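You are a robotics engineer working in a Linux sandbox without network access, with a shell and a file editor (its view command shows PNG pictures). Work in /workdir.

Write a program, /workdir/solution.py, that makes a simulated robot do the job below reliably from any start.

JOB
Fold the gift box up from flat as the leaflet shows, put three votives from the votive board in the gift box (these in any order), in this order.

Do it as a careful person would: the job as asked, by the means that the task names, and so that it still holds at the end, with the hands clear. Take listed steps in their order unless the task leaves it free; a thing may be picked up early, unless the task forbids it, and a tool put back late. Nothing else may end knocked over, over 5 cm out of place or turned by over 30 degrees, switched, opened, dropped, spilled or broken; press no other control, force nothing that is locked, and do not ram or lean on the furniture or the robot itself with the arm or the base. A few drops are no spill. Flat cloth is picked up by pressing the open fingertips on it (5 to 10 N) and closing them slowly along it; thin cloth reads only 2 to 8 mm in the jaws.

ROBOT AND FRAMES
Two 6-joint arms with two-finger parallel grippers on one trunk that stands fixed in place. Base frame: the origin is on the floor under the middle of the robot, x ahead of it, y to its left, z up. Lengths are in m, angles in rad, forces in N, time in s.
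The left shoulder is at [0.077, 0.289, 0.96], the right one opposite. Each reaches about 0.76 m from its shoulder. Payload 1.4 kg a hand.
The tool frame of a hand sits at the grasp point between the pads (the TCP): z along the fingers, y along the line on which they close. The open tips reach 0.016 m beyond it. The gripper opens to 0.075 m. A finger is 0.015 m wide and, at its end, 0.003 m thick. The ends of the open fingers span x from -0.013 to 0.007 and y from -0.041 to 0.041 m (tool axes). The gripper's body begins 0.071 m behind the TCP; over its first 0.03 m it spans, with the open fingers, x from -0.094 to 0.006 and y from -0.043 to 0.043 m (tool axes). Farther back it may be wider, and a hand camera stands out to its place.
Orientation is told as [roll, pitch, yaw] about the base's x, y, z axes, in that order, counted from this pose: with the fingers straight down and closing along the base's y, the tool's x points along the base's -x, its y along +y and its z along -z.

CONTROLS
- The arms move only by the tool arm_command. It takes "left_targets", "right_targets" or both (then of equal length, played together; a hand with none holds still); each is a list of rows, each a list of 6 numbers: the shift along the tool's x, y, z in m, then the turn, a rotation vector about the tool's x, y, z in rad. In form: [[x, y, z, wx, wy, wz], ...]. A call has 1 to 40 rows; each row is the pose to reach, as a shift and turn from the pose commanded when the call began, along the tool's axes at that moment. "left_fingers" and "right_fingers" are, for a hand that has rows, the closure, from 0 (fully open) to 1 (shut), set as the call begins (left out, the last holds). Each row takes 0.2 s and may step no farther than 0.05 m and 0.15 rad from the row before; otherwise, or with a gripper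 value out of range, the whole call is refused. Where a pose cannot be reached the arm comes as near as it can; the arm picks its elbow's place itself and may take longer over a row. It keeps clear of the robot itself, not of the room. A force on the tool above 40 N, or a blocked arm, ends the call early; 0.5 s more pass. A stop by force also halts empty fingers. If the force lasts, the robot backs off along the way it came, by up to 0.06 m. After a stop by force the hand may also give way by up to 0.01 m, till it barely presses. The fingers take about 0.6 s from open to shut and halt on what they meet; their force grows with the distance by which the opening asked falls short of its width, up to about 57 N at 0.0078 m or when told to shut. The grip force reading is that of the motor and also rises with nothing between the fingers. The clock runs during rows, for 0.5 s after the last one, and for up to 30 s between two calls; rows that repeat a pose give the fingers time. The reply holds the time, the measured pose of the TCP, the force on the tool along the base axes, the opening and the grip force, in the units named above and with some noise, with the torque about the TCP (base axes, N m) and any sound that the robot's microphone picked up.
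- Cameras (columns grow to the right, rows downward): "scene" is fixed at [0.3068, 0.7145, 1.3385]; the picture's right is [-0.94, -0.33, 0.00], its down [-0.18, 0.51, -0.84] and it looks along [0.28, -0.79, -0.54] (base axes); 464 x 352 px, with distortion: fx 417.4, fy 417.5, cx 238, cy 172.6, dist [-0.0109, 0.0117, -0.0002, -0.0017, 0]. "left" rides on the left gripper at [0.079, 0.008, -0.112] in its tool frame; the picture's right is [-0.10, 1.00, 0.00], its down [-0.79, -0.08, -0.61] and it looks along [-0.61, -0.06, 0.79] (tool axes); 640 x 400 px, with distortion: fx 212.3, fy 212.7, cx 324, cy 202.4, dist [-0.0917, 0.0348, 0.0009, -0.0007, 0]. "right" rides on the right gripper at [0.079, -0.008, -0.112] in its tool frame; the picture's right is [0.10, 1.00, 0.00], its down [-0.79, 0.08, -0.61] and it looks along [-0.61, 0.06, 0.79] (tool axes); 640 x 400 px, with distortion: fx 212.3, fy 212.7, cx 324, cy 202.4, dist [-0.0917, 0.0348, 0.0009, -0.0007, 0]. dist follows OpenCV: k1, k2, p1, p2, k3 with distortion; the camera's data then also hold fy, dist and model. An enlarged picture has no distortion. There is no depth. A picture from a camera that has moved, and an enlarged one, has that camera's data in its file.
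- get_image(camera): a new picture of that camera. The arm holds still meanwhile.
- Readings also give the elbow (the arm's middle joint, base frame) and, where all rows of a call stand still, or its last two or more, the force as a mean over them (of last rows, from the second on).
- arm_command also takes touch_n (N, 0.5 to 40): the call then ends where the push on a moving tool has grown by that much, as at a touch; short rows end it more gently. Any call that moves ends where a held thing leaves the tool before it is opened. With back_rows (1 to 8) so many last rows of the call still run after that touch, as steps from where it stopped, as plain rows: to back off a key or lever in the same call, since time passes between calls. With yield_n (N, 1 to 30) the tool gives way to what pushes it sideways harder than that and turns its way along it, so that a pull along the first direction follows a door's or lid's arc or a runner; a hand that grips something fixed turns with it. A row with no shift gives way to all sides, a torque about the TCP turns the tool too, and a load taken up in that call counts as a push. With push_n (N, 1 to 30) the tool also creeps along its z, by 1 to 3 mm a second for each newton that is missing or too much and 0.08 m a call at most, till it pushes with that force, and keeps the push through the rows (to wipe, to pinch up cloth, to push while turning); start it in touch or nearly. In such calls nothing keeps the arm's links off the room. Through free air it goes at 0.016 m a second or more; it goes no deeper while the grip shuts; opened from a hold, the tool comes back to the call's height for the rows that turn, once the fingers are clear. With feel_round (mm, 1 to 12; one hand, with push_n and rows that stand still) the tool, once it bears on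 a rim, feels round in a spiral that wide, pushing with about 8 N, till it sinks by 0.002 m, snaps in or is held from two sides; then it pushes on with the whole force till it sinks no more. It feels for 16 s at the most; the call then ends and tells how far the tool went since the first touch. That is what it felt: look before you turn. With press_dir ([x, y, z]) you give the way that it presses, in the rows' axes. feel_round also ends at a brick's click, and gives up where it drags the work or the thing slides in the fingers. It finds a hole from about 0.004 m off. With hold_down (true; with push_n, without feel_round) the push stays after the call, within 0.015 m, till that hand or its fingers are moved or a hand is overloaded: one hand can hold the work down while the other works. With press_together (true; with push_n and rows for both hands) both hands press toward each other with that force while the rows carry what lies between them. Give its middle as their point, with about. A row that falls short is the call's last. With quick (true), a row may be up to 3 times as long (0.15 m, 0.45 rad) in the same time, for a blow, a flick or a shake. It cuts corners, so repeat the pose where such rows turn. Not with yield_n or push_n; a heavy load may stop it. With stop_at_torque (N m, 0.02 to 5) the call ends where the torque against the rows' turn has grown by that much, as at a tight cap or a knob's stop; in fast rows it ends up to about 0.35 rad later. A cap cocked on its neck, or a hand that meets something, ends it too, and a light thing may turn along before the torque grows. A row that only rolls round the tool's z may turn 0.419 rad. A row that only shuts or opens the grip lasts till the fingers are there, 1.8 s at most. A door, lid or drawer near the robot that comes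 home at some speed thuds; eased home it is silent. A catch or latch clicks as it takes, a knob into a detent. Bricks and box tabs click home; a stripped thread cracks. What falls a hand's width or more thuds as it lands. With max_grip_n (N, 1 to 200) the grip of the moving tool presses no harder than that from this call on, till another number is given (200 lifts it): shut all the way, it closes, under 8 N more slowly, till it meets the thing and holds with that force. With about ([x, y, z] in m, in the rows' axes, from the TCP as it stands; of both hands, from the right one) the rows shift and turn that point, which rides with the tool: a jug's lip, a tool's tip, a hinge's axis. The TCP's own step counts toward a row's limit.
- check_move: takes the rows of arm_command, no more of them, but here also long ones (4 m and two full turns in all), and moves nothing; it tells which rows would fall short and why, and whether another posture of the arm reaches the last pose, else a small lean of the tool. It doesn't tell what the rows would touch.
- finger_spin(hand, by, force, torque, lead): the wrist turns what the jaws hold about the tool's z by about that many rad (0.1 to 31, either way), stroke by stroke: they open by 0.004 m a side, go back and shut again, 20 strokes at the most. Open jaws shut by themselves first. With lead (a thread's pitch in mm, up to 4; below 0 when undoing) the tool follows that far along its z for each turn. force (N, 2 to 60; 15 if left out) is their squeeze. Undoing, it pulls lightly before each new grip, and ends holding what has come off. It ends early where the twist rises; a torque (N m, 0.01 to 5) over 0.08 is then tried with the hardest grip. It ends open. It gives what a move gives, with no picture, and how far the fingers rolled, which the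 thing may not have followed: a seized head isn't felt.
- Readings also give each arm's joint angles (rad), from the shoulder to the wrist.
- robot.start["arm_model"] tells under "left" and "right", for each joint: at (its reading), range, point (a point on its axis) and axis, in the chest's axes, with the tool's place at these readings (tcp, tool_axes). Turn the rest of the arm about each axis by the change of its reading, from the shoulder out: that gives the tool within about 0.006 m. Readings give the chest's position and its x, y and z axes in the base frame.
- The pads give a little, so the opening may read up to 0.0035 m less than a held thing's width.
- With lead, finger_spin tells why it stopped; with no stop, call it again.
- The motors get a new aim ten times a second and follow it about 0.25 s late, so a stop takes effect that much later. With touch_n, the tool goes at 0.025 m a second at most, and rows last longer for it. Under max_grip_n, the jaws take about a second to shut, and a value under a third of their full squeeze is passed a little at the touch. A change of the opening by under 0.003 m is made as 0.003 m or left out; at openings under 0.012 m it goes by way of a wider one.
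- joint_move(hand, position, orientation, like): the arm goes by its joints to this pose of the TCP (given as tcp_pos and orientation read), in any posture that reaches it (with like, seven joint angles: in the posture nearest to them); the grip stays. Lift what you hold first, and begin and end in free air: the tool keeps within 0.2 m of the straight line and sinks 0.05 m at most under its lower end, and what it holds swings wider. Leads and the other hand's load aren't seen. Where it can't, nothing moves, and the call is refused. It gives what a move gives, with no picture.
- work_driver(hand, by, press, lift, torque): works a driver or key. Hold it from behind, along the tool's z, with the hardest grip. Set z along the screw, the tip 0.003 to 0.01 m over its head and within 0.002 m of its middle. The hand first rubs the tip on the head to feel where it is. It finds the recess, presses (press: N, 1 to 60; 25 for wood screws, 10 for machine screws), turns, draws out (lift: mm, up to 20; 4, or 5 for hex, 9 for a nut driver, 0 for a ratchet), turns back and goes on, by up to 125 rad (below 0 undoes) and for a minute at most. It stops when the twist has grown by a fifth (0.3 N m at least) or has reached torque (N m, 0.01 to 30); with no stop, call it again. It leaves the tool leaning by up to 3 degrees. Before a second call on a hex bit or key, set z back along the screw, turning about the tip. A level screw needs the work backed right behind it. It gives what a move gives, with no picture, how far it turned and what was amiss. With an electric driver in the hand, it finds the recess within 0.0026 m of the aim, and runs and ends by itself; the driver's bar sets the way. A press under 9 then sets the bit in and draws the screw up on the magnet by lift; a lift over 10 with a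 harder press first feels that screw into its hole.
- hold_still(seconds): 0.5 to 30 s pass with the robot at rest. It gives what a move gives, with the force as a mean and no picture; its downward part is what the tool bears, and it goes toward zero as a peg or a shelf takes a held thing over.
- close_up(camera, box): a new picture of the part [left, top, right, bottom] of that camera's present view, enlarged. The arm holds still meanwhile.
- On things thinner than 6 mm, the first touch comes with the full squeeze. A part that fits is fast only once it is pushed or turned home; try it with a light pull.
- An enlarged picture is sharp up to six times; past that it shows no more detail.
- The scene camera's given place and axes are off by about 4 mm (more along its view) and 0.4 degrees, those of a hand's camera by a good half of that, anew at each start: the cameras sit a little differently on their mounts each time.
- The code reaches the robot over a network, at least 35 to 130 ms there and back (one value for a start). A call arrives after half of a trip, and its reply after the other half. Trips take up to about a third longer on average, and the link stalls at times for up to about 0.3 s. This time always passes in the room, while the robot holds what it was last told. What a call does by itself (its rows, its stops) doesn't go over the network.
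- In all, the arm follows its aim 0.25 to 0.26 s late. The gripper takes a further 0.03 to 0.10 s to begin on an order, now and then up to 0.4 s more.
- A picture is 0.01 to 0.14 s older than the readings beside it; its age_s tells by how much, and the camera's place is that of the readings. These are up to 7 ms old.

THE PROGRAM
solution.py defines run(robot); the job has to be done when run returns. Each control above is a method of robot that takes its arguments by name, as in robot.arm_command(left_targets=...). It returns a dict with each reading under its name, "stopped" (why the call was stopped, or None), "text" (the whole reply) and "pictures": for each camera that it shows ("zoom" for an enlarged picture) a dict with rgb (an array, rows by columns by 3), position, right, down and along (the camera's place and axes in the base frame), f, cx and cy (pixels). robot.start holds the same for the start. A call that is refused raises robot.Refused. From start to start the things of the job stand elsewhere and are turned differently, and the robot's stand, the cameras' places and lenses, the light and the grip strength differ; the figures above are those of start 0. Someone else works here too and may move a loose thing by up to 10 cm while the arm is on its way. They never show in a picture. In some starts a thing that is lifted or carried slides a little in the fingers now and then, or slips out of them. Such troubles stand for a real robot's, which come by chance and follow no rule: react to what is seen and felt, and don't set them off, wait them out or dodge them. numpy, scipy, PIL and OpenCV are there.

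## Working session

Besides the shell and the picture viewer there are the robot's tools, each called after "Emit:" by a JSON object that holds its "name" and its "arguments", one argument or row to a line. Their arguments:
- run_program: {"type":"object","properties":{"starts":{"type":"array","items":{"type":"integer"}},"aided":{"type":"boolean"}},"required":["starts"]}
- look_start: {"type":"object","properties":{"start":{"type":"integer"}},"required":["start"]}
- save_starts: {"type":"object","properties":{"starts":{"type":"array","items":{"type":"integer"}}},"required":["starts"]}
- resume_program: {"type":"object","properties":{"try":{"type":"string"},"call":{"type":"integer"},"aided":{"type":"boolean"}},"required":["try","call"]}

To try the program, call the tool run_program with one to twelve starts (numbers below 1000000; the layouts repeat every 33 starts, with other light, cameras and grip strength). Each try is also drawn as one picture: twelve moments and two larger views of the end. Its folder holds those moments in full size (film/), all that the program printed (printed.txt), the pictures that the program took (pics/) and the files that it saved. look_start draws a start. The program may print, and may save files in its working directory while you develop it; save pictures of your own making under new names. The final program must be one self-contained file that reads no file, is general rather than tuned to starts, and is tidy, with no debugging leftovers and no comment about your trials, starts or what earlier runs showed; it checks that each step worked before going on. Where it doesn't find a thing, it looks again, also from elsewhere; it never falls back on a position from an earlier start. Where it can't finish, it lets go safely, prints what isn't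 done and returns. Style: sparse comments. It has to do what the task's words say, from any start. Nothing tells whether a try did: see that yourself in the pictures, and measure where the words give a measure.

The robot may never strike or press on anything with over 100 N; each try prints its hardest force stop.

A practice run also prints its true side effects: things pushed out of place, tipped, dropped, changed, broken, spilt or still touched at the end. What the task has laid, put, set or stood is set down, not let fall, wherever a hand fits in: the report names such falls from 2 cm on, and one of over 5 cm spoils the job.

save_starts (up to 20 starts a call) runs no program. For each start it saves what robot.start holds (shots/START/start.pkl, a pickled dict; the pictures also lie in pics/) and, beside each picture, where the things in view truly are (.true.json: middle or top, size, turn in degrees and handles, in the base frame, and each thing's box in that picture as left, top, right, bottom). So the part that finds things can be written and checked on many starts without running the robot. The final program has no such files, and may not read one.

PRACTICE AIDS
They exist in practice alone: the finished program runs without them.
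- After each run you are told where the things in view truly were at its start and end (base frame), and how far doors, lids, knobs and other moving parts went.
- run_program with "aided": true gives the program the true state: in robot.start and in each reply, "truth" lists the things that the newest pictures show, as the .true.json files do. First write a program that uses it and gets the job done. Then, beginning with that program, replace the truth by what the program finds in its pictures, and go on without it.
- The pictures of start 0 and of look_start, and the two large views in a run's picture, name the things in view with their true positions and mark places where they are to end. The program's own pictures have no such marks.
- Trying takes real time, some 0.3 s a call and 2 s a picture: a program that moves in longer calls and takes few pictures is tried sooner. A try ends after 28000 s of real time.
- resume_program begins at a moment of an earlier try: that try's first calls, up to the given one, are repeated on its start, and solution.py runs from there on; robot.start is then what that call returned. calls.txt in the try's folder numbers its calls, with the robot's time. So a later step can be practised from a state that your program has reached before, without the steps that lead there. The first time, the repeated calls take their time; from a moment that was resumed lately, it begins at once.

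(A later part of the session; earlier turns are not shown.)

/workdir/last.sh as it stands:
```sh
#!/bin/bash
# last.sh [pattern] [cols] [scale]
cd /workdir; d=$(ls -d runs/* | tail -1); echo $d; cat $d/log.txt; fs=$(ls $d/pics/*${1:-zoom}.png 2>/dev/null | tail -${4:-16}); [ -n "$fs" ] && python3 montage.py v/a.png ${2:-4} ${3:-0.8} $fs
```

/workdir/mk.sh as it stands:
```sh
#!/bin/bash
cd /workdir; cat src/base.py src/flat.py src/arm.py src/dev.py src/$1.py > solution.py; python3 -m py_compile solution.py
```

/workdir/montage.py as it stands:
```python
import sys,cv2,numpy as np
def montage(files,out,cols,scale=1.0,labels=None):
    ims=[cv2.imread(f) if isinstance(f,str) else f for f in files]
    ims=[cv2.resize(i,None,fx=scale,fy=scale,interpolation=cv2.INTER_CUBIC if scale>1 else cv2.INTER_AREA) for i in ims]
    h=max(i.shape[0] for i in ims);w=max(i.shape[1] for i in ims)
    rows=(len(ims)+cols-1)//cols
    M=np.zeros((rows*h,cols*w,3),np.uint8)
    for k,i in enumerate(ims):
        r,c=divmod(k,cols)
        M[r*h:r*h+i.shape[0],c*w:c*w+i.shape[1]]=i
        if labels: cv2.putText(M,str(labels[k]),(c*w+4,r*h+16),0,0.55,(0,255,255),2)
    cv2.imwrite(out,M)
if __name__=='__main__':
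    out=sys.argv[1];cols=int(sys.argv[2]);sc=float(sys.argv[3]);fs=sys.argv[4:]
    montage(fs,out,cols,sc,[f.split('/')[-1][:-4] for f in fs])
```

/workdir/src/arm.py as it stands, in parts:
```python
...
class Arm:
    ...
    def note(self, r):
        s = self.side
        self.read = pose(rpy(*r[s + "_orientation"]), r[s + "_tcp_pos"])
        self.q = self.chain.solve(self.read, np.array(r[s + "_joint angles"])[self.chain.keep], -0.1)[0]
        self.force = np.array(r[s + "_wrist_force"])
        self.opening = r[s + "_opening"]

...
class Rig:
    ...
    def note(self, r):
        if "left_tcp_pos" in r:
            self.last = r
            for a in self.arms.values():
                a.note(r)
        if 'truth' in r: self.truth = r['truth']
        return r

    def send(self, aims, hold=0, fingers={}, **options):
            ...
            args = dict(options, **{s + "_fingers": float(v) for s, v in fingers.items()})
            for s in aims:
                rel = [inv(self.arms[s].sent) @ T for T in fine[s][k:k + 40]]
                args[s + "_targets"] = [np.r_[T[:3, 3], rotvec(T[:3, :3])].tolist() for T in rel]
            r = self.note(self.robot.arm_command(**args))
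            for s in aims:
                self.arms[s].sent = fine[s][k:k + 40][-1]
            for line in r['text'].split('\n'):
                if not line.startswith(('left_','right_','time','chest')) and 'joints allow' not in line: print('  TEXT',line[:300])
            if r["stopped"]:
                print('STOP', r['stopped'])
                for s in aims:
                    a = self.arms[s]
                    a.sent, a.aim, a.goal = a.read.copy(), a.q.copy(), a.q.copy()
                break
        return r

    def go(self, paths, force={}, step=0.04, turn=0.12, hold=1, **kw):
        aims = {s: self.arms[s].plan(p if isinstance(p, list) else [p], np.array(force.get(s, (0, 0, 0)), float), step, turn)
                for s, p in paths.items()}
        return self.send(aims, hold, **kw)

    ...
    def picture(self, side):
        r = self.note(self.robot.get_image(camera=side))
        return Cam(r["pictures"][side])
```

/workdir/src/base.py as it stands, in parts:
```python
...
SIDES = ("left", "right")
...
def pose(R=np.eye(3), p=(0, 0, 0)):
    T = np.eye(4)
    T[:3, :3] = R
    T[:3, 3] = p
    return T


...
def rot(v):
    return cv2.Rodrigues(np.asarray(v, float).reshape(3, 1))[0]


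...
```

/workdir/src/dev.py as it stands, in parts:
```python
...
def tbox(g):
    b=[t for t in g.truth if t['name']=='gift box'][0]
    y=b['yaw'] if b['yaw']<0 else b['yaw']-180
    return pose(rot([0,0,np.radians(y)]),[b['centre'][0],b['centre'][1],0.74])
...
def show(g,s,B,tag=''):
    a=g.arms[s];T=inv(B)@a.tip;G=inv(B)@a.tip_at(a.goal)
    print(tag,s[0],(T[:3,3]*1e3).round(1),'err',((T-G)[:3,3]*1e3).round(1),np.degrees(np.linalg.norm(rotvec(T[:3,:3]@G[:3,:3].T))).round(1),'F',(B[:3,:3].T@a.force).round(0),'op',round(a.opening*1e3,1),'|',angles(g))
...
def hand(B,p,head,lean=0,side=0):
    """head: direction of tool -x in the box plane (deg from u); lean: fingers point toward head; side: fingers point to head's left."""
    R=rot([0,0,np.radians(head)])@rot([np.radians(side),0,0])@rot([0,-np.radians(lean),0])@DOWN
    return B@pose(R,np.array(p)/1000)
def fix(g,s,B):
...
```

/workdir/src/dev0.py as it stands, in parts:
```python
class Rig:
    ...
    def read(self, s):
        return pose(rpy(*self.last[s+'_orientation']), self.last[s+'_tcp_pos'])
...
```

View /workdir/v/a.png

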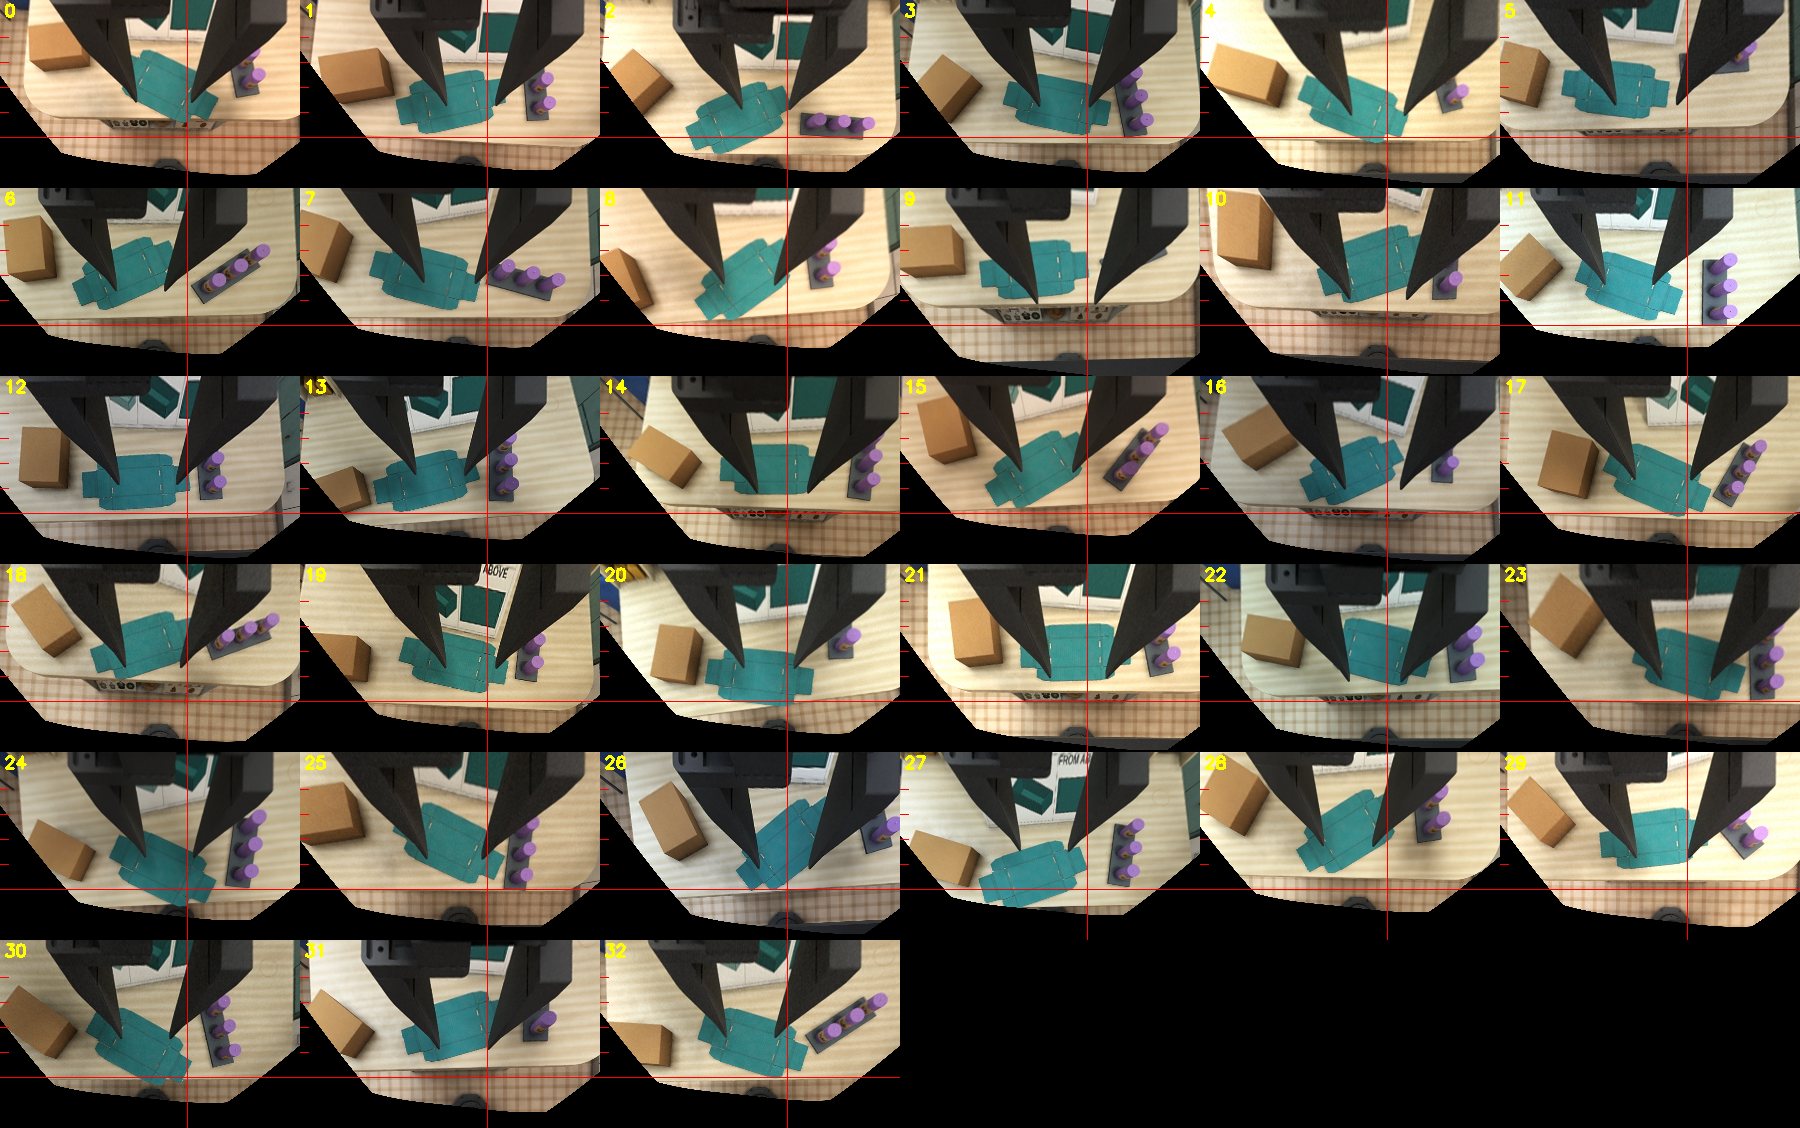

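```bash
cd /workdir; python3 - <<'E'
s=open('src/arm.py').read()
s=s.replace("'right_','time','chest'))","'right_','time','chest','stops so'))")
open('src/arm.py','w').write(s)
E
cat > src/e6.py <<'E'
def run(robot):
    g=Rig(robot);B=tbox(g)
    L,R='left','right'
    g.go({L:hand(B,(-70,0,90),30,25),R:hand(B,(150,-70,90),150,20)},fingers={L:0,R:0})
    for s in SIDES: fix(g,s,B)
    g.go({R:hand(B,(220,-100,120),150,20)},fingers={R:1})
    O=(20,25)
    g.go({L:hand(B,(-20,0,20),*O)});g.go({L:hand(B,(-20,0,4),*O)},step=0.005,force={L:(0,0,-6)});show(g,L,B,'press')
    B2=pose(rot([0,0,-np.pi/2]),[0.342,0.06,.74])
    g.go({L:hand(B2,(-20,0,2),*O)},step=0.01,turn=0.03,force={L:(0,0,-6)});show(g,L,B2,'drag')
    g.go({L:hand(B2,(-20,0,40),*O)},step=0.01);g.picture(L);B=tbox(g);show(g,L,B,'up')
    g.go({L:hand(B,(-50,10,30),10,40)},fingers={L:1})
    g.go({L:hand(B,(-50,10,3),10,40)},step=0.005,force={L:(0,0,-10)})
    u=50;O=(170,25,-35)
    g.go({R:[hand(B,(u,-135,60),*O),hand(B,(u,-130,-20),*O),hand(B,(u,-95,-20),*O)]},step=0.02);g.picture(R);show(g,R,B,'under')
    def at(a,r=42,d=4):
        t=np.radians(a);return hand(B,(u,-56.5-r*np.cos(t)-d*np.sin(t),1.5+r*np.sin(t)-d*np.cos(t)),170,25,-35+20*np.clip(a,0,120)/120)
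    last=-20
    for top in (20,40,60,90,110,130,150):
        g.go({R:[at(a) for a in np.arange(last,top+1,5)]},step=0.01);g.picture(R);show(g,R,B,f'fold{top}')
        last=max(-15,top-70)
        g.go({R:[at(a) for a in np.arange(top,last-1,-10)]},step=0.02);g.picture(R);show(g,R,B,f'  back')
    for k in range(3):
        g.note(robot.hold_still(seconds=10));g.picture(R);show(g,R,B,'10s')
E
./mk.sh e6
```

```text
(no output)
```

Emit:
{"name": "run_program", "arguments": {
  "starts": [23],
  "aided": true
}}

```text
start 23: the program ran to its end; ended at 98 s after 47 calls; force stops 0; side effects: fair box is still touched; picture: runs/013_start23/film.png
truly, at the start (base frame, m): gift box middle [0.432, 0.019, 0.741], turned -105.0 degrees; votive middle [0.434, -0.258, 0.769], turned -85.0 degrees; gift box inside top [0.436, 0.018, 0.743], turned -105.0 degrees; votive middle [0.521, -0.251, 0.769], turned -85.0 degrees; votive middle [0.347, -0.266, 0.769], turned -85.0 degrees; gift box front wall middle [0.352, 0.041, 0.741], turned to -0.0 degrees (shut 90.0, open 0.0); gift box right inner wall middle [0.383, -0.164, 0.741], turned to -0.0 degrees (shut 90.0, open 0.0); gift box right wall top middle [0.391, -0.135, 0.741], turned to -0.0 degrees (shut 90.0, open 0.0); votive board middle [0.434, -0.258, 0.743], turned -85.0 degrees; gift box right front ear middle [0.321, -0.08, 0.741], turned to -0.0 degrees (shut 90.0, open 0.0); gift box right outer wall middle [0.399, -0.107, 0.741], turned to 0.0 degrees (shut 90.0, open 0.0); gift box left front ear middle [0.386, 0.161, 0.741], turned to -0.0 degrees (shut 90.0, open 0.0); gift box right back ear middle [0.479, -0.123, 0.741], turned to 0.0 degrees (shut 90.0, open 0.0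); gift box left outer wall middle [0.466, 0.144, 0.741], turned to 0.0 degrees (shut 90.0, open 0.0); gift box back wall middle [0.513, -0.003, 0.741], turned to -0.0 degrees (shut 90.0, open 0.0); gift box left wall top middle [0.474, 0.173, 0.741], turned to -0.0 degrees (shut 90.0, open 0.0)
truly, at the end (base frame, m): gift box middle [0.384, 0.038, 0.741], turned -100.0 degrees; votive middle [0.434, -0.258, 0.769], turned -85.0 degrees; gift box inside top [0.388, 0.038, 0.743], turned -100.0 degrees; votive middle [0.521, -0.251, 0.769], turned -85.0 degrees; votive middle [0.347, -0.266, 0.769], turned -85.0 degrees; gift box left outer wall middle [0.407, 0.166, 0.742], turned to 0.0 degrees (shut 90.0, open 0.0); gift box left wall top middle [0.412, 0.196, 0.742], turned to -0.0 degrees (shut 90.0, open 0.0); gift box left front ear middle [0.325, 0.175, 0.742], turned to 0.0 degrees (shut 90.0, open 0.0); gift box front wall middle [0.302, 0.053, 0.742], turned to 0.0 degrees (shut 90.0, open 0.0); gift box left back ear middle [0.486, 0.147, 0.742], turned to 0.0 degrees (shut 90.0, open 0.0); gift box back wall middle [0.466, 0.024, 0.741], turned to 0.0 degrees (shut 90.0, open 0.0); gift box left inner wall middle [0.417, 0.225, 0.742], turned to -0.0 degrees (shut 90.0, open 0.0); gift box right front ear middle [0.282, -0.07, 0.742], turned to 0.0 degrees (shut 90.0, open 0.0); gift box right outer wall middle [0.362, -0.09, 0.741], turned to -0.0 degrees (shut 90.0, open 0.0); gift box right wall top middle [0.357, -0.119, 0.742], turned to 0.0 degrees (shut 90.0, open 0.0); gift box right inner wall middle [0.352, -0.148, 0.742], turned to 0.0 degrees (shut 90.0, open 0.0)
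truly, parts that move: gift box front wall turns from 90 (shut) to 0 (open) degrees: -0 at the start, -0 to -0 on the way, 0 at the end; gift box right inner wall turns from 90 (shut) to 0 (open) degrees: -0 at the start, -0 to -0 on the way, 0 at the end; gift box right wall top turns from 90 (shut) to 0 (open) degrees: -0 at the start, -0 to -0 on the way, 0 at the end; gift box right front ear turns from 90 (shut) to 0 (open) degrees: -0 at the start, -0 to -0 on the way, 0 at the end; gift box right outer wall turns from 90 (shut) to 0 (open) degrees: 0 at the start, 0 to 0 on the way, -0 at the end; gift box left front ear turns from 90 (shut) to 0 (open) degrees: -0 at the start, -0 to -0 on the way, 0 at the end; gift box right back ear turns from 90 (shut) to 0 (open) degrees: 0 at the start, 0 to 0 on the way, 0 at the end; gift box left outer wall turns from 90 (shut) to 0 (open) degrees: 0 at the start, 0 to 0 on the way, 0 at the end
```

```bash
cd /workdir; ./last.sh right 4 0.5 16
```

```text
runs/013_start23
fix left 190 0.15 [-7.3 -3.5 -3.4] [-1.6  1.9 -2.5  3.6 -1.7 -0.2]
fix right 183 0.11 [-2.8  3.1  1.2] [ 1.3 -0.1 -0.  -0.9  2.8  0.9]
press l [-23.2 -11.    3.1] err [ -3.2 -10.9  -0.9] 2.6 F [-0. -3. 11.] op 74.8 |  box [0.432, 0.019, 0.741] -105 t0
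drag l [-15.1  12.1   7.2] err [ 4.9 12.1  5.2] 3.2 F [2. 4. 4.] op 74.8 |  box [0.386, 0.038, 0.742] -100 t0
up l [-33.8 -49.8  39.7] err [-0.7 -1.3 -0.3] 0.8 F [-0.  0. -1.] op 75.1 |  box [0.384, 0.039, 0.741] -100 t0
  TEXT right hand out of reach, approached as far as the arm can: row 9 (row 9: the arm would meet the robot's body; short by 0.005 m and 0.017 rad)
under r [  75.3 -129.6   62.6] err [ 25.3 -34.6  82.6] 5.9 F [ 2. -0.  1.] op 0.0 |  box [0.384, 0.039, 0.741] -100 t0
fold20 r [  77.9 -129.7   98.4] err [ 27.9 -32.4  86.3] 4.7 F [-1. -0. -2.] op 0.0 |  box [0.384, 0.039, 0.741] -100 t0
  back r [  76.5 -130.6   77.1] err [ 26.5 -33.4  86.9] 4.4 F [-1. -0.  1.] op 0.0 |  box [0.384, 0.039, 0.741] -100 t0
fold40 r [  69.2 -118.7  116.4] err [ 19.2 -27.5  91. ] 4.2 F [ 0.  0. -2.] op 0.0 |  box [0.384, 0.039, 0.741] -100 t0
  back r [  75.9 -130.1   79.1] err [ 25.9 -32.9  88.9] 4.4 F [ 0. -1.  1.] op 0.0 |  box [0.384, 0.039, 0.741] -100 t0
fold60 r [  68.6 -108.4  126.5] err [ 18.6 -27.4  90.6] 4.3 F [-1. -0. -1.] op 0.0 |  box [0.384, 0.039, 0.741] -100 t0
  back r [  77.5 -128.6   77.9] err [ 27.5 -31.5  87.6] 4.3 F [ 0. -0.  1.] op 0.0 |  box [0.384, 0.039, 0.741] -100 t0
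fold90 r [ 71.  -88.  134.9] err [ 21.  -27.5  91.4] 4.2 F [-1. -0. -1.] op 0.0 |  box [0.384, 0.039, 0.741] -100 t0
  back r [  75.1 -131.9  100. ] err [ 25.1 -34.6  87.9] 4.2 F [-0.  2.  1.] op 0.0 |  box [0.384, 0.039, 0.741] -100 t0
fold110 r [ 76.8 -76.8 126.1] err [ 26.8 -30.9  83.8] 4.6 F [ 1. -1.  0.] op 0.0 |  box [0.384, 0.039, 0.741] -100 t0
  back r [  74.4 -123.8  114.3] err [ 24.4 -32.6  88.9] 4.2 F [0. 1. 1.] op 0.0 |  box [0.384, 0.039, 0.741] -100 t0
fold130 r [ 78.2 -64.1 119.1] err [ 28.2 -31.5  82.9] 4.6 F [ 2. -1.  0.] op 0.0 |  box [0.384, 0.039, 0.741] -100 t0
  back r [  74.7 -113.2  123.7] err [ 24.7 -32.3  87.9] 4.3 F [-0.  1.  2.] op 0.0 |  box [0.384, 0.039, 0.741] -100 t0
fold150 r [ 78.1 -53.9 109.3] err [ 28.1 -31.8  83.3] 4.7 F [ 1. -2. -0.] op 0.0 |  box [0.384, 0.039, 0.741] -100 t0
  back r [ 71.4 -97.1 133.9] err [ 21.4 -29.4  91.8] 4.4 F [-2.  1.  0.] op 0.0 |  box [0.384, 0.039, 0.741] -100 t0
10s r [ 71.9 -97.2 134. ] err [ 21.9 -29.5  91.8] 4.4 F [-2.  1.  1.] op 0.0 |  box [0.384, 0.039, 0.741] -100 t0
10s r [ 72.  -97.5 134. ] err [ 22.  -29.8  91.8] 4.4 F [-1.  2. -1.] op 0.0 |  box [0.384, 0.038, 0.741] -100 t0
10s r [ 72.3 -97.7 134. ] err [ 22.3 -29.9  91.8] 4.3 F [-1.  1.  0.] op 0.0 |  box [0.384, 0.038, 0.741] -100 t0
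```

View /workdir/v/a.png

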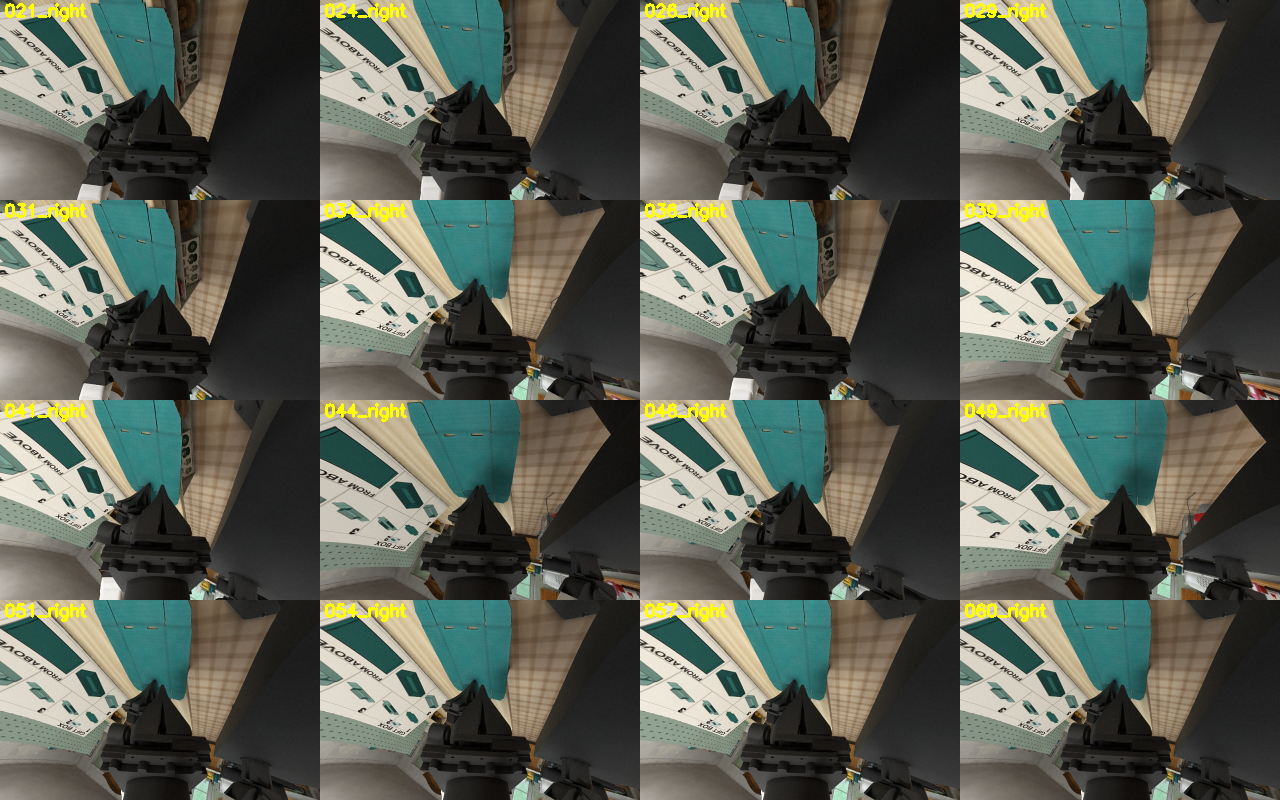

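```bash
cd /workdir; ls; ls src runs
```

```text
__pycache__
cal.py
cal2.py
cal3.py
cal4.py
caldata.pkl
last.sh
layout.py
mk.sh
montage.py
pics
runs
shots
solution.py
src
start0
tools.py
v
runs:
003_start10
004_start23
005_start23
005_start56
006_start7
007_start23
008_start23
009_start23
010_start23
011_start23
012_start23
013_start23

src:
arm.py
base.py
dev.py
dev0.py
e1.py
e2.py
e3.py
e4.py
e5.py
e6.py
flat.py
```

```bash
cd /workdir; cat src/base.py src/flat.py
```

```text
import numpy as np
import cv2
from scipy.spatial.transform import Rotation as Rot

DOWN = np.diag([-1.0, 1.0, -1.0])
SIDES = ("left", "right")


def unit(v):
    v = np.asarray(v, float)
    return v / np.linalg.norm(v)


def pose(R=np.eye(3), p=(0, 0, 0)):
    T = np.eye(4)
    T[:3, :3] = R
    T[:3, 3] = p
    return T


def inv(T):
    return pose(T[:3, :3].T, -T[:3, :3].T @ T[:3, 3])


def rot(v):
    return cv2.Rodrigues(np.asarray(v, float).reshape(3, 1))[0]


def rotvec(R):
    return Rot.from_matrix(R).as_rotvec()


def apply(T, pts):
    return np.asarray(pts, float) @ T[:3, :3].T + T[:3, 3]


def rpy(r, p, y):
    return Rot.from_euler("xyz", [r, p, y]).as_matrix() @ DOWN


def between(A, B, s):
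    R = A[:3, :3] @ rot(s * rotvec(A[:3, :3].T @ B[:3, :3]))
    return pose(R, A[:3, 3] + s * (B[:3, 3] - A[:3, 3]))


class Cam:
    def __init__(self, pic):
        self.rgb = np.ascontiguousarray(pic["rgb"])
        R = np.array([pic["right"], pic["down"], pic["along"]], float).T
        u, _, vt = np.linalg.svd(R)
        self.T = pose(u @ vt, pic["position"])
        self.f = np.array([pic["f"], pic.get("fy", pic["f"])])
        self.c = np.array([pic["cx"], pic["cy"]])
        self.dist = np.array(pic.get("dist", np.zeros(5)), float)
        self.h, self.w = self.rgb.shape[:2]

    def pixels(self, q):
        z = np.maximum(q[..., 2], 1e-4)
        x, y = q[..., 0] / z, q[..., 1] / z
        k1, k2, p1, p2, k3 = self.dist
        r2 = np.minimum(x * x + y * y, 6.0)
        g = 1 + r2 * (k1 + r2 * (k2 + r2 * k3))
        xd = x * g + 2 * p1 * x * y + p2 * (r2 + 2 * x * x)
        yd = y * g + p1 * (r2 + 2 * y * y) + 2 * p2 * x * y
        return np.stack([xd, yd], -1) * self.f + self.c

    def project(self, pts, T=None):
        return self.pixels(apply(inv(self.T if T is None else T), pts))

    def rays(self, px):
        K = np.array([[self.f[0], 0, self.c[0]], [0, self.f[1], self.c[1]], [0, 0, 1]])
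        px = np.asarray(px, float).reshape(-1, 1, 2)
        stop = (cv2.TERM_CRITERIA_COUNT, 30, 0)
        n = cv2.undistortPointsIter(px, K, self.dist, None, None, stop).reshape(-1, 2)
        return np.c_[n, np.ones(len(n))]

    def on_level(self, px, z, T=None):
        T = self.T if T is None else T
        d = self.rays(px) @ T[:3, :3].T
        return T[:3, 3] + d * ((z - T[2, 3]) / d[:, 2])[:, None]


class Chain:
    """Forward and inverse kinematics of one arm from the given joint model."""

    def __init__(self, model, chest):
        keep = [i for i, a in enumerate(model["axis"]) if np.linalg.norm(a) > 0.5]
        self.keep = keep
        self.at = np.array(model["at"])[keep]
        self.range = np.array(model["range"])[keep]
        self.axis = np.array([unit(model["axis"][i]) for i in keep])
        self.point = np.array(model["point"])[keep] + chest
        u, _, vt = np.linalg.svd(np.array(model["tool_axes"]).T)
        self.tool = pose(u @ vt, np.array(model["tcp"]) + chest)

    def forward(self, q):
        T = np.eye(4)
        axes, points = [], []
        for a, p, d in zip(self.axis, self.point, q - self.at):
            axes.append(T[:3, :3] @ a)
            points.append(apply(T, p))
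            R = rot(a * d)
            T = T @ pose(R, p - R @ p)
        return T @ self.tool, np.array(axes), np.array(points)

    def solve(self, goal, q, margin=0.03, weight=0.05):
        """Nearest joints to q for the pose, and the miss; at a limit the turn gives way first."""
        low, high = self.range[:, 0] + margin, self.range[:, 1] - margin
        q = np.clip(q, low, high)
        for _ in range(40):
            T, axes, points = self.forward(q)
            e = np.r_[goal[:3, 3] - T[:3, 3], weight * rotvec(goal[:3, :3] @ T[:3, :3].T)]
            J = np.c_[np.cross(axes, T[:3, 3] - points), weight * axes].T
            for _ in range(2):
                dq = np.linalg.solve(J.T @ J + (1e-6 + 0.02 * e @ e + 0.002 * np.linalg.norm(e)) * np.eye(6), J.T @ e)
                J = J * ~((q <= low) & (dq < 0) | (q >= high) & (dq > 0))
            if np.linalg.norm(e) < 2e-5 or np.abs(dq).max() < 1e-4:
                break
            q = np.clip(q + dq / max(1, np.abs(dq).max() / 0.4), low, high)
        return q, np.linalg.norm(e)

CARD = 0.0028
QUARTER = np.array([(0, 109.4), (100, 109.4), (100, 107.4), (128, 106.2), (151.7, 92), (151.7, 62),
                    (149, 59.5), (149, 57.9), (156.2, 57.9), (156.2, 54.2), (212.8, 51), (212.8, 0)]) / 1000
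OUTLINE = np.vstack([QUARTER[1:-1], QUARTER[-2:0:-1] * (1, -1), QUARTER[1:-1] * (-1, -1), QUARTER[-2:0:-1] * (-1, 1)])


def tealness(rgb):
    a = rgb.astype(np.float32)
    return cv2.GaussianBlur(0.6 * a[..., 1] + 0.4 * a[..., 2] - a[..., 0], (0, 0), 0.7)


def sample(img, px):
    px = px.astype(np.float32)
    return cv2.remap(img, px[..., 0], px[..., 1], cv2.INTER_LINEAR, borderMode=cv2.BORDER_REPLICATE)


def outline_points(step=0.004):
    P, D = [], []
    for a, b in zip(OUTLINE, np.roll(OUTLINE, -1, 0)):
        L = np.linalg.norm(b - a)
        if L < 0.012: continue
        n = int(L / step)
        for s in np.linspace(0.003, L - 0.003, n):
            p = a + (b - a) * s / L
            if abs(p[0]) > 0.21 and 0.017 < abs(p[1]) < 0.043: continue
            P.append([*p, CARD]); D.append([*((b - a) / L), 0])
    return np.array(P), np.array(D)


def teal_mask(rgb):
    a = cv2.GaussianBlur(rgb.astype(np.float32), (0, 0), 1.0)
    t = 0.6 * a[..., 1] + 0.4 * a[..., 2] - a[..., 0]
    return (t > 0.3 * a[..., 1] + 4) & (a[..., 1] > 0.75 * a[..., 2])


def flat_edges(cam, C, reach):
    """C: box -> camera. Edge hits for the flat outline."""
    P, D = outline_points()
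    q = apply(C, P)
    px = cam.pixels(q)
    t = cam.pixels(apply(C, P + D * 0.001)) - px
    t /= np.linalg.norm(t, axis=1)[:, None] + 1e-9
    n = np.c_[t[:, 1], -t[:, 0]]
    out = cam.pixels(apply(C, P + np.c_[-D[:, 1], D[:, 0], D[:, 2]] * 0.001)) - px
    n *= np.sign((n * out).sum(1))[:, None]
    s = np.arange(-reach - 4, reach + 4.01, 0.5)
    pts = px[:, None] + s[None, :, None] * n[:, None]
    prof = sample(tealness(cam.rgb), pts)
    lum = sample(cam.rgb.astype(np.float32).mean(2), pts)
    g = prof[:, :-4] - prof[:, 4:]
    g[:, :6] = 0; g[:, -6:] = 0
    k = g.argmax(1); i = np.arange(len(k))
    k = np.clip(k, 6, g.shape[1] - 7)
    a, b, c = g[i, k - 1], g[i, k], g[i, k + 1]
    off = s[k + 2] + 0.5 * np.clip(0.5 * (a - c) / np.minimum(a - 2 * b + c, -1e-6), -1, 1)
    inside, outside = prof[i, k + 2 - 8], prof[i, k + 2 + 8]
    hit = px + off[:, None] * n
    ok = (b > 10) & (inside > 20) & (outside < 0.15 * inside) & (lum[i, k + 10] > 0.9 * lum[i, k - 6]) & (q[:, 2] > 0.02)
    ok &= (hit > 4).all(1) & (hit[:, 0] < cam.w - 5) & (hit[:, 1] < cam.h - 5)
    return P[ok], n[ok], hit[ok]


def fit_flat(cam, C, reaches=(30, 20, 12, 6, 3, 3)):
    from scipy.optimize import least_squares
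    C0 = C.copy()
    x = np.zeros(6)
    mk = lambda x: pose(rot(x[3:]), x[:3]) @ C0
    for reach in reaches:
        P, n, hit = flat_edges(cam, mk(x), reach)
        if len(P) < 20: return C0, 0, 9
        sc = max(0.4, reach / 8)
        f = lambda x: np.r_[((cam.pixels(apply(mk(x), P)) - hit) * n).sum(1) / sc, x[:3] / 0.015, x[3:] / 0.1]
        x = least_squares(f, x, loss='cauchy', x_scale=[.01] * 3 + [.05] * 3).x
    r = f(x)[:-6] * sc
    return mk(x), len(P), np.median(np.abs(r))
```

```bash
cd /workdir; cat src/arm.py src/dev.py src/e6.py; cat mk.sh last.sh
```

```text
FRICTION = np.radians([0.45, 1.3, 0.7, 0.7, 0.9, 0.8])
STIFFNESS = np.array([80.0, 80.0, 80.0, 10.0, 10.0, 10.0])
TIP = np.array([0.0, 0.0, 0.016])


class Arm:
    """One arm. Poses are those of the fingertips' middle, corrected for the joints' offsets."""

    def __init__(self, side, start):
        self.side = side
        self.chain = Chain(start["arm_model"][side], np.array(start["chest position"]))
        self.offset = np.zeros(6)
        self.note(start)
        self.aim = self.q.copy()
        self.sent = self.read.copy()
        self.goal = self.q.copy()
        self.way = np.zeros(6)

    def note(self, r):
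        s = self.side
        self.read = pose(rpy(*r[s + "_orientation"]), r[s + "_tcp_pos"])
        self.q = self.chain.solve(self.read, np.array(r[s + "_joint angles"])[self.chain.keep], -0.1)[0]
        self.force = np.array(r[s + "_wrist_force"])
        self.opening = r[s + "_opening"]

    def tip_at(self, q):
        return self.chain.forward(q + self.offset)[0] @ pose(p=TIP)

    @property
    def tip(self):
        return self.tip_at(self.q)

    def joints_for(self, T, q):
        q, e = self.chain.solve(T @ pose(p=-TIP), q + self.offset, 0.08)
        return q - self.offset, e

    def load(self, q, force):
        T, axes, points = self.chain.forward(q + self.offset)
        return np.cross(axes, apply(T, TIP) - points) @ force / STIFFNESS

    def plan(self, path, force, step, turn):
        """Joint aims for rows through the poses of path; force is what the tip is to exert."""
        A, q, aims = self.tip_at(self.goal), self.goal, []
        mark = q.copy()
        for B in path:
            n = int(np.ceil(max(np.linalg.norm(B[:3, 3] - A[:3, 3]) / step,
                                np.linalg.norm(rotvec(A[:3, :3].T @ B[:3, :3])) / turn, 1e-6)))
            for i in range(n):
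                q, e = self.joints_for(between(A, B, (i + 1) / n), q)
                if e > 0.003 and i == n - 1: print('REACH', self.side, round(e, 4), np.degrees(q).round())
                moved = np.abs(q - mark) > 0.002
                self.way = np.where(moved, np.sign(q - mark), self.way)
                mark = np.where(moved, q, mark)
                aims.append(q + FRICTION * self.way + self.load(q, force))
            A = B
        self.goal = q
        return aims


class Rig:
    def __init__(self, robot):
        self.robot = robot
        self.arms = {s: Arm(s, robot.start) for s in SIDES}
        self.note(robot.start)
        self.views = {s: [] for s in SIDES}

    def note(self, r):
        if "left_tcp_pos" in r:
            self.last = r
            for a in self.arms.values():
                a.note(r)
        if 'truth' in r: self.truth = r['truth']
        return r

    def send(self, aims, hold=0, fingers={}, **options):
        n = max(len(a) for a in aims.values())
        rows = {}
        for s, a in aims.items():
            arm = self.arms[s]
            rows[s] = [arm.sent] + [arm.chain.forward(q)[0] for q in a + a[-1:] * (n - len(a))]
            arm.aim = a[-1]
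        fine = {s: [] for s in aims}
        for i in range(n):
            d = [inv(rows[s][i]) @ rows[s][i + 1] for s in aims]
            k = int(max(max(np.linalg.norm(T[:3, 3]) / 0.048, np.linalg.norm(rotvec(T[:3, :3])) / 0.14) for T in d)) + 1
            for s in aims:
                fine[s] += [between(rows[s][i], rows[s][i + 1], (j + 1) / k) for j in range(k)]
        for s in aims:
            fine[s] += fine[s][-1:] * hold
        for k in range(0, len(fine[s]), 40):
            args = dict(options, **{s + "_fingers": float(v) for s, v in fingers.items()})
            for s in aims:
                rel = [inv(self.arms[s].sent) @ T for T in fine[s][k:k + 40]]
                args[s + "_targets"] = [np.r_[T[:3, 3], rotvec(T[:3, :3])].tolist() for T in rel]
            r = self.note(self.robot.arm_command(**args))
            for s in aims:
                self.arms[s].sent = fine[s][k:k + 40][-1]
            for line in r['text'].split('\n'):
                if not line.startswith(('left_','right_','time','chest','stops so')) and 'joints allow' not in line: print('  TEXT',line[:300])
            if r["stopped"]:
                print('STOP', r['stopped'])
                for s in aims:
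                    a = self.arms[s]
                    a.sent, a.aim, a.goal = a.read.copy(), a.q.copy(), a.q.copy()
                break
        return r

    def go(self, paths, force={}, step=0.04, turn=0.12, hold=1, **kw):
        aims = {s: self.arms[s].plan(p if isinstance(p, list) else [p], np.array(force.get(s, (0, 0, 0)), float), step, turn)
                for s, p in paths.items()}
        return self.send(aims, hold, **kw)

    def settle(self, side, tol=0.0015, tries=4):
        a = self.arms[side]
        want = a.tip_at(a.goal)
        for _ in range(tries):
            if np.linalg.norm(a.tip[:3, 3] - want[:3, 3]) < tol:
                return True
            e = a.goal - a.q
            move = np.abs(e) > np.radians([0.1, 0.12, 0.12, 0.25, 0.25, 0.5])
            same = np.sign(e) == a.way
            aim = np.where(move, np.where(same, a.aim + 0.8 * e, a.q + 0.8 * e + 0.9 * FRICTION * np.sign(e)), a.aim)
            a.way = np.where(move, np.sign(e), a.way)
            self.send({side: [aim]}, 1)
        return False

    def picture(self, side):
        r = self.note(self.robot.get_image(camera=side))
        return Cam(r["pictures"][side])

np.set_printoptions(suppress=True,linewidth=200)
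import builtins,os
_log=open('log.txt','w')
def print(*a): builtins.print(*a,file=_log,flush=True)
def tbox(g):
    b=[t for t in g.truth if t['name']=='gift box'][0]
    y=b['yaw'] if b['yaw']<0 else b['yaw']-180
    return pose(rot([0,0,np.radians(y)]),[b['centre'][0],b['centre'][1],0.74])
def angles(g):
    d={''.join(w[0] for w in t['name'].split()[2:]):t['now'] for t in g.truth if 'now' in t}
    b=[t for t in g.truth if t['name']=='gift box']
    return ' '.join(f'{k}={v:.0f}' for k,v in sorted(d.items()) if abs(v)>0.5)+(f" box {b[0]['centre']} {b[0]['yaw']:.0f} t{b[0]['tilt']}" if b else '')
def show(g,s,B,tag=''):
    a=g.arms[s];T=inv(B)@a.tip;G=inv(B)@a.tip_at(a.goal)
    print(tag,s[0],(T[:3,3]*1e3).round(1),'err',((T-G)[:3,3]*1e3).round(1),np.degrees(np.linalg.norm(rotvec(T[:3,:3]@G[:3,:3].T))).round(1),'F',(B[:3,:3].T@a.force).round(0),'op',round(a.opening*1e3,1),'|',angles(g))
def zoom(g,p,half=60):
    if not hasattr(g,'scene'):
        g.scene=Cam(g.robot.start['pictures']['scene']) if 'scene' in g.robot.start.get('pictures',{}) else g.picture('scene')
    cam=g.scene
    x,y=cam.project(np.array(p))
    half=half*cam.f[0]/417/np.linalg.norm(cam.T[:3,3]-p)*0.9
    w,h=half,half*0.76
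    x=np.clip(x,w,cam.w-w-1);y=np.clip(y,h,cam.h-h-1)
    r=g.note(g.robot.close_up(camera='scene',box=[int(x-w),int(y-h),int(x+w),int(y+h)]));return Cam(r['pictures']['zoom'])
def hand(B,p,head,lean=0,side=0):
    """head: direction of tool -x in the box plane (deg from u); lean: fingers point toward head; side: fingers point to head's left."""
    R=rot([0,0,np.radians(head)])@rot([np.radians(side),0,0])@rot([0,-np.radians(lean),0])@DOWN
    return B@pose(R,np.array(p)/1000)
def fix(g,s,B):
    a=g.arms[s];c=g.picture(s)
    X=inv(a.read)@c.T
    C,n,e=fit_flat(c,inv(a.tip@pose(p=-TIP)@X)@B,(30,20,12,6,3,3) if not a.offset.any() else (8,4,3))
    T=B@inv(C)@inv(X)
    d=(inv(B)@T@pose(p=TIP)-inv(B)@a.tip)[:3,3]*1e3
    if n>60 and e<0.5:
        a.offset=a.chain.solve(T,a.q+a.offset,-0.2)[0]-a.q
    print('fix',s,n,round(e,2),d.round(1),np.degrees(a.offset).round(1))
def tip_in(g,s,B): return (inv(B)@g.arms[s].tip)[:3,3]*1e3
def tips(g,s,w=100):
    g.note(g.robot.close_up(camera=s,box=[320-w,int(185-w*.62),320+w,int(185+w*.62)]))
def run(robot):
    g=Rig(robot);B=tbox(g)
    L,R='left','right'
    g.go({L:hand(B,(-70,0,90),30,25),R:hand(B,(150,-70,90),150,20)},fingers={L:0,R:0})
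    for s in SIDES: fix(g,s,B)
    g.go({R:hand(B,(220,-100,120),150,20)},fingers={R:1})
    O=(20,25)
    g.go({L:hand(B,(-20,0,20),*O)});g.go({L:hand(B,(-20,0,4),*O)},step=0.005,force={L:(0,0,-6)});show(g,L,B,'press')
    B2=pose(rot([0,0,-np.pi/2]),[0.342,0.06,.74])
    g.go({L:hand(B2,(-20,0,2),*O)},step=0.01,turn=0.03,force={L:(0,0,-6)});show(g,L,B2,'drag')
    g.go({L:hand(B2,(-20,0,40),*O)},step=0.01);g.picture(L);B=tbox(g);show(g,L,B,'up')
    g.go({L:hand(B,(-50,10,30),10,40)},fingers={L:1})
    g.go({L:hand(B,(-50,10,3),10,40)},step=0.005,force={L:(0,0,-10)})
    u=50;O=(170,25,-35)
    g.go({R:[hand(B,(u,-135,60),*O),hand(B,(u,-130,-20),*O),hand(B,(u,-95,-20),*O)]},step=0.02);g.picture(R);show(g,R,B,'under')
    def at(a,r=42,d=4):
        t=np.radians(a);return hand(B,(u,-56.5-r*np.cos(t)-d*np.sin(t),1.5+r*np.sin(t)-d*np.cos(t)),170,25,-35+20*np.clip(a,0,120)/120)
    last=-20
    for top in (20,40,60,90,110,130,150):
        g.go({R:[at(a) for a in np.arange(last,top+1,5)]},step=0.01);g.picture(R);show(g,R,B,f'fold{top}')
        last=max(-15,top-70)
        g.go({R:[at(a) for a in np.arange(top,last-1,-10)]},step=0.02);g.picture(R);show(g,R,B,f'  back')
    for k in range(3):
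        g.note(robot.hold_still(seconds=10));g.picture(R);show(g,R,B,'10s')
#!/bin/bash
cd /workdir; cat src/base.py src/flat.py src/arm.py src/dev.py src/$1.py > solution.py; python3 -m py_compile solution.py
#!/bin/bash
# last.sh [pattern] [cols] [scale]
cd /workdir; d=$(ls -d runs/* | tail -1); echo $d; cat $d/log.txt; fs=$(ls $d/pics/*${1:-zoom}.png 2>/dev/null | tail -${4:-16}); [ -n "$fs" ] && python3 montage.py v/a.png ${2:-4} ${3:-0.8} $fs
```

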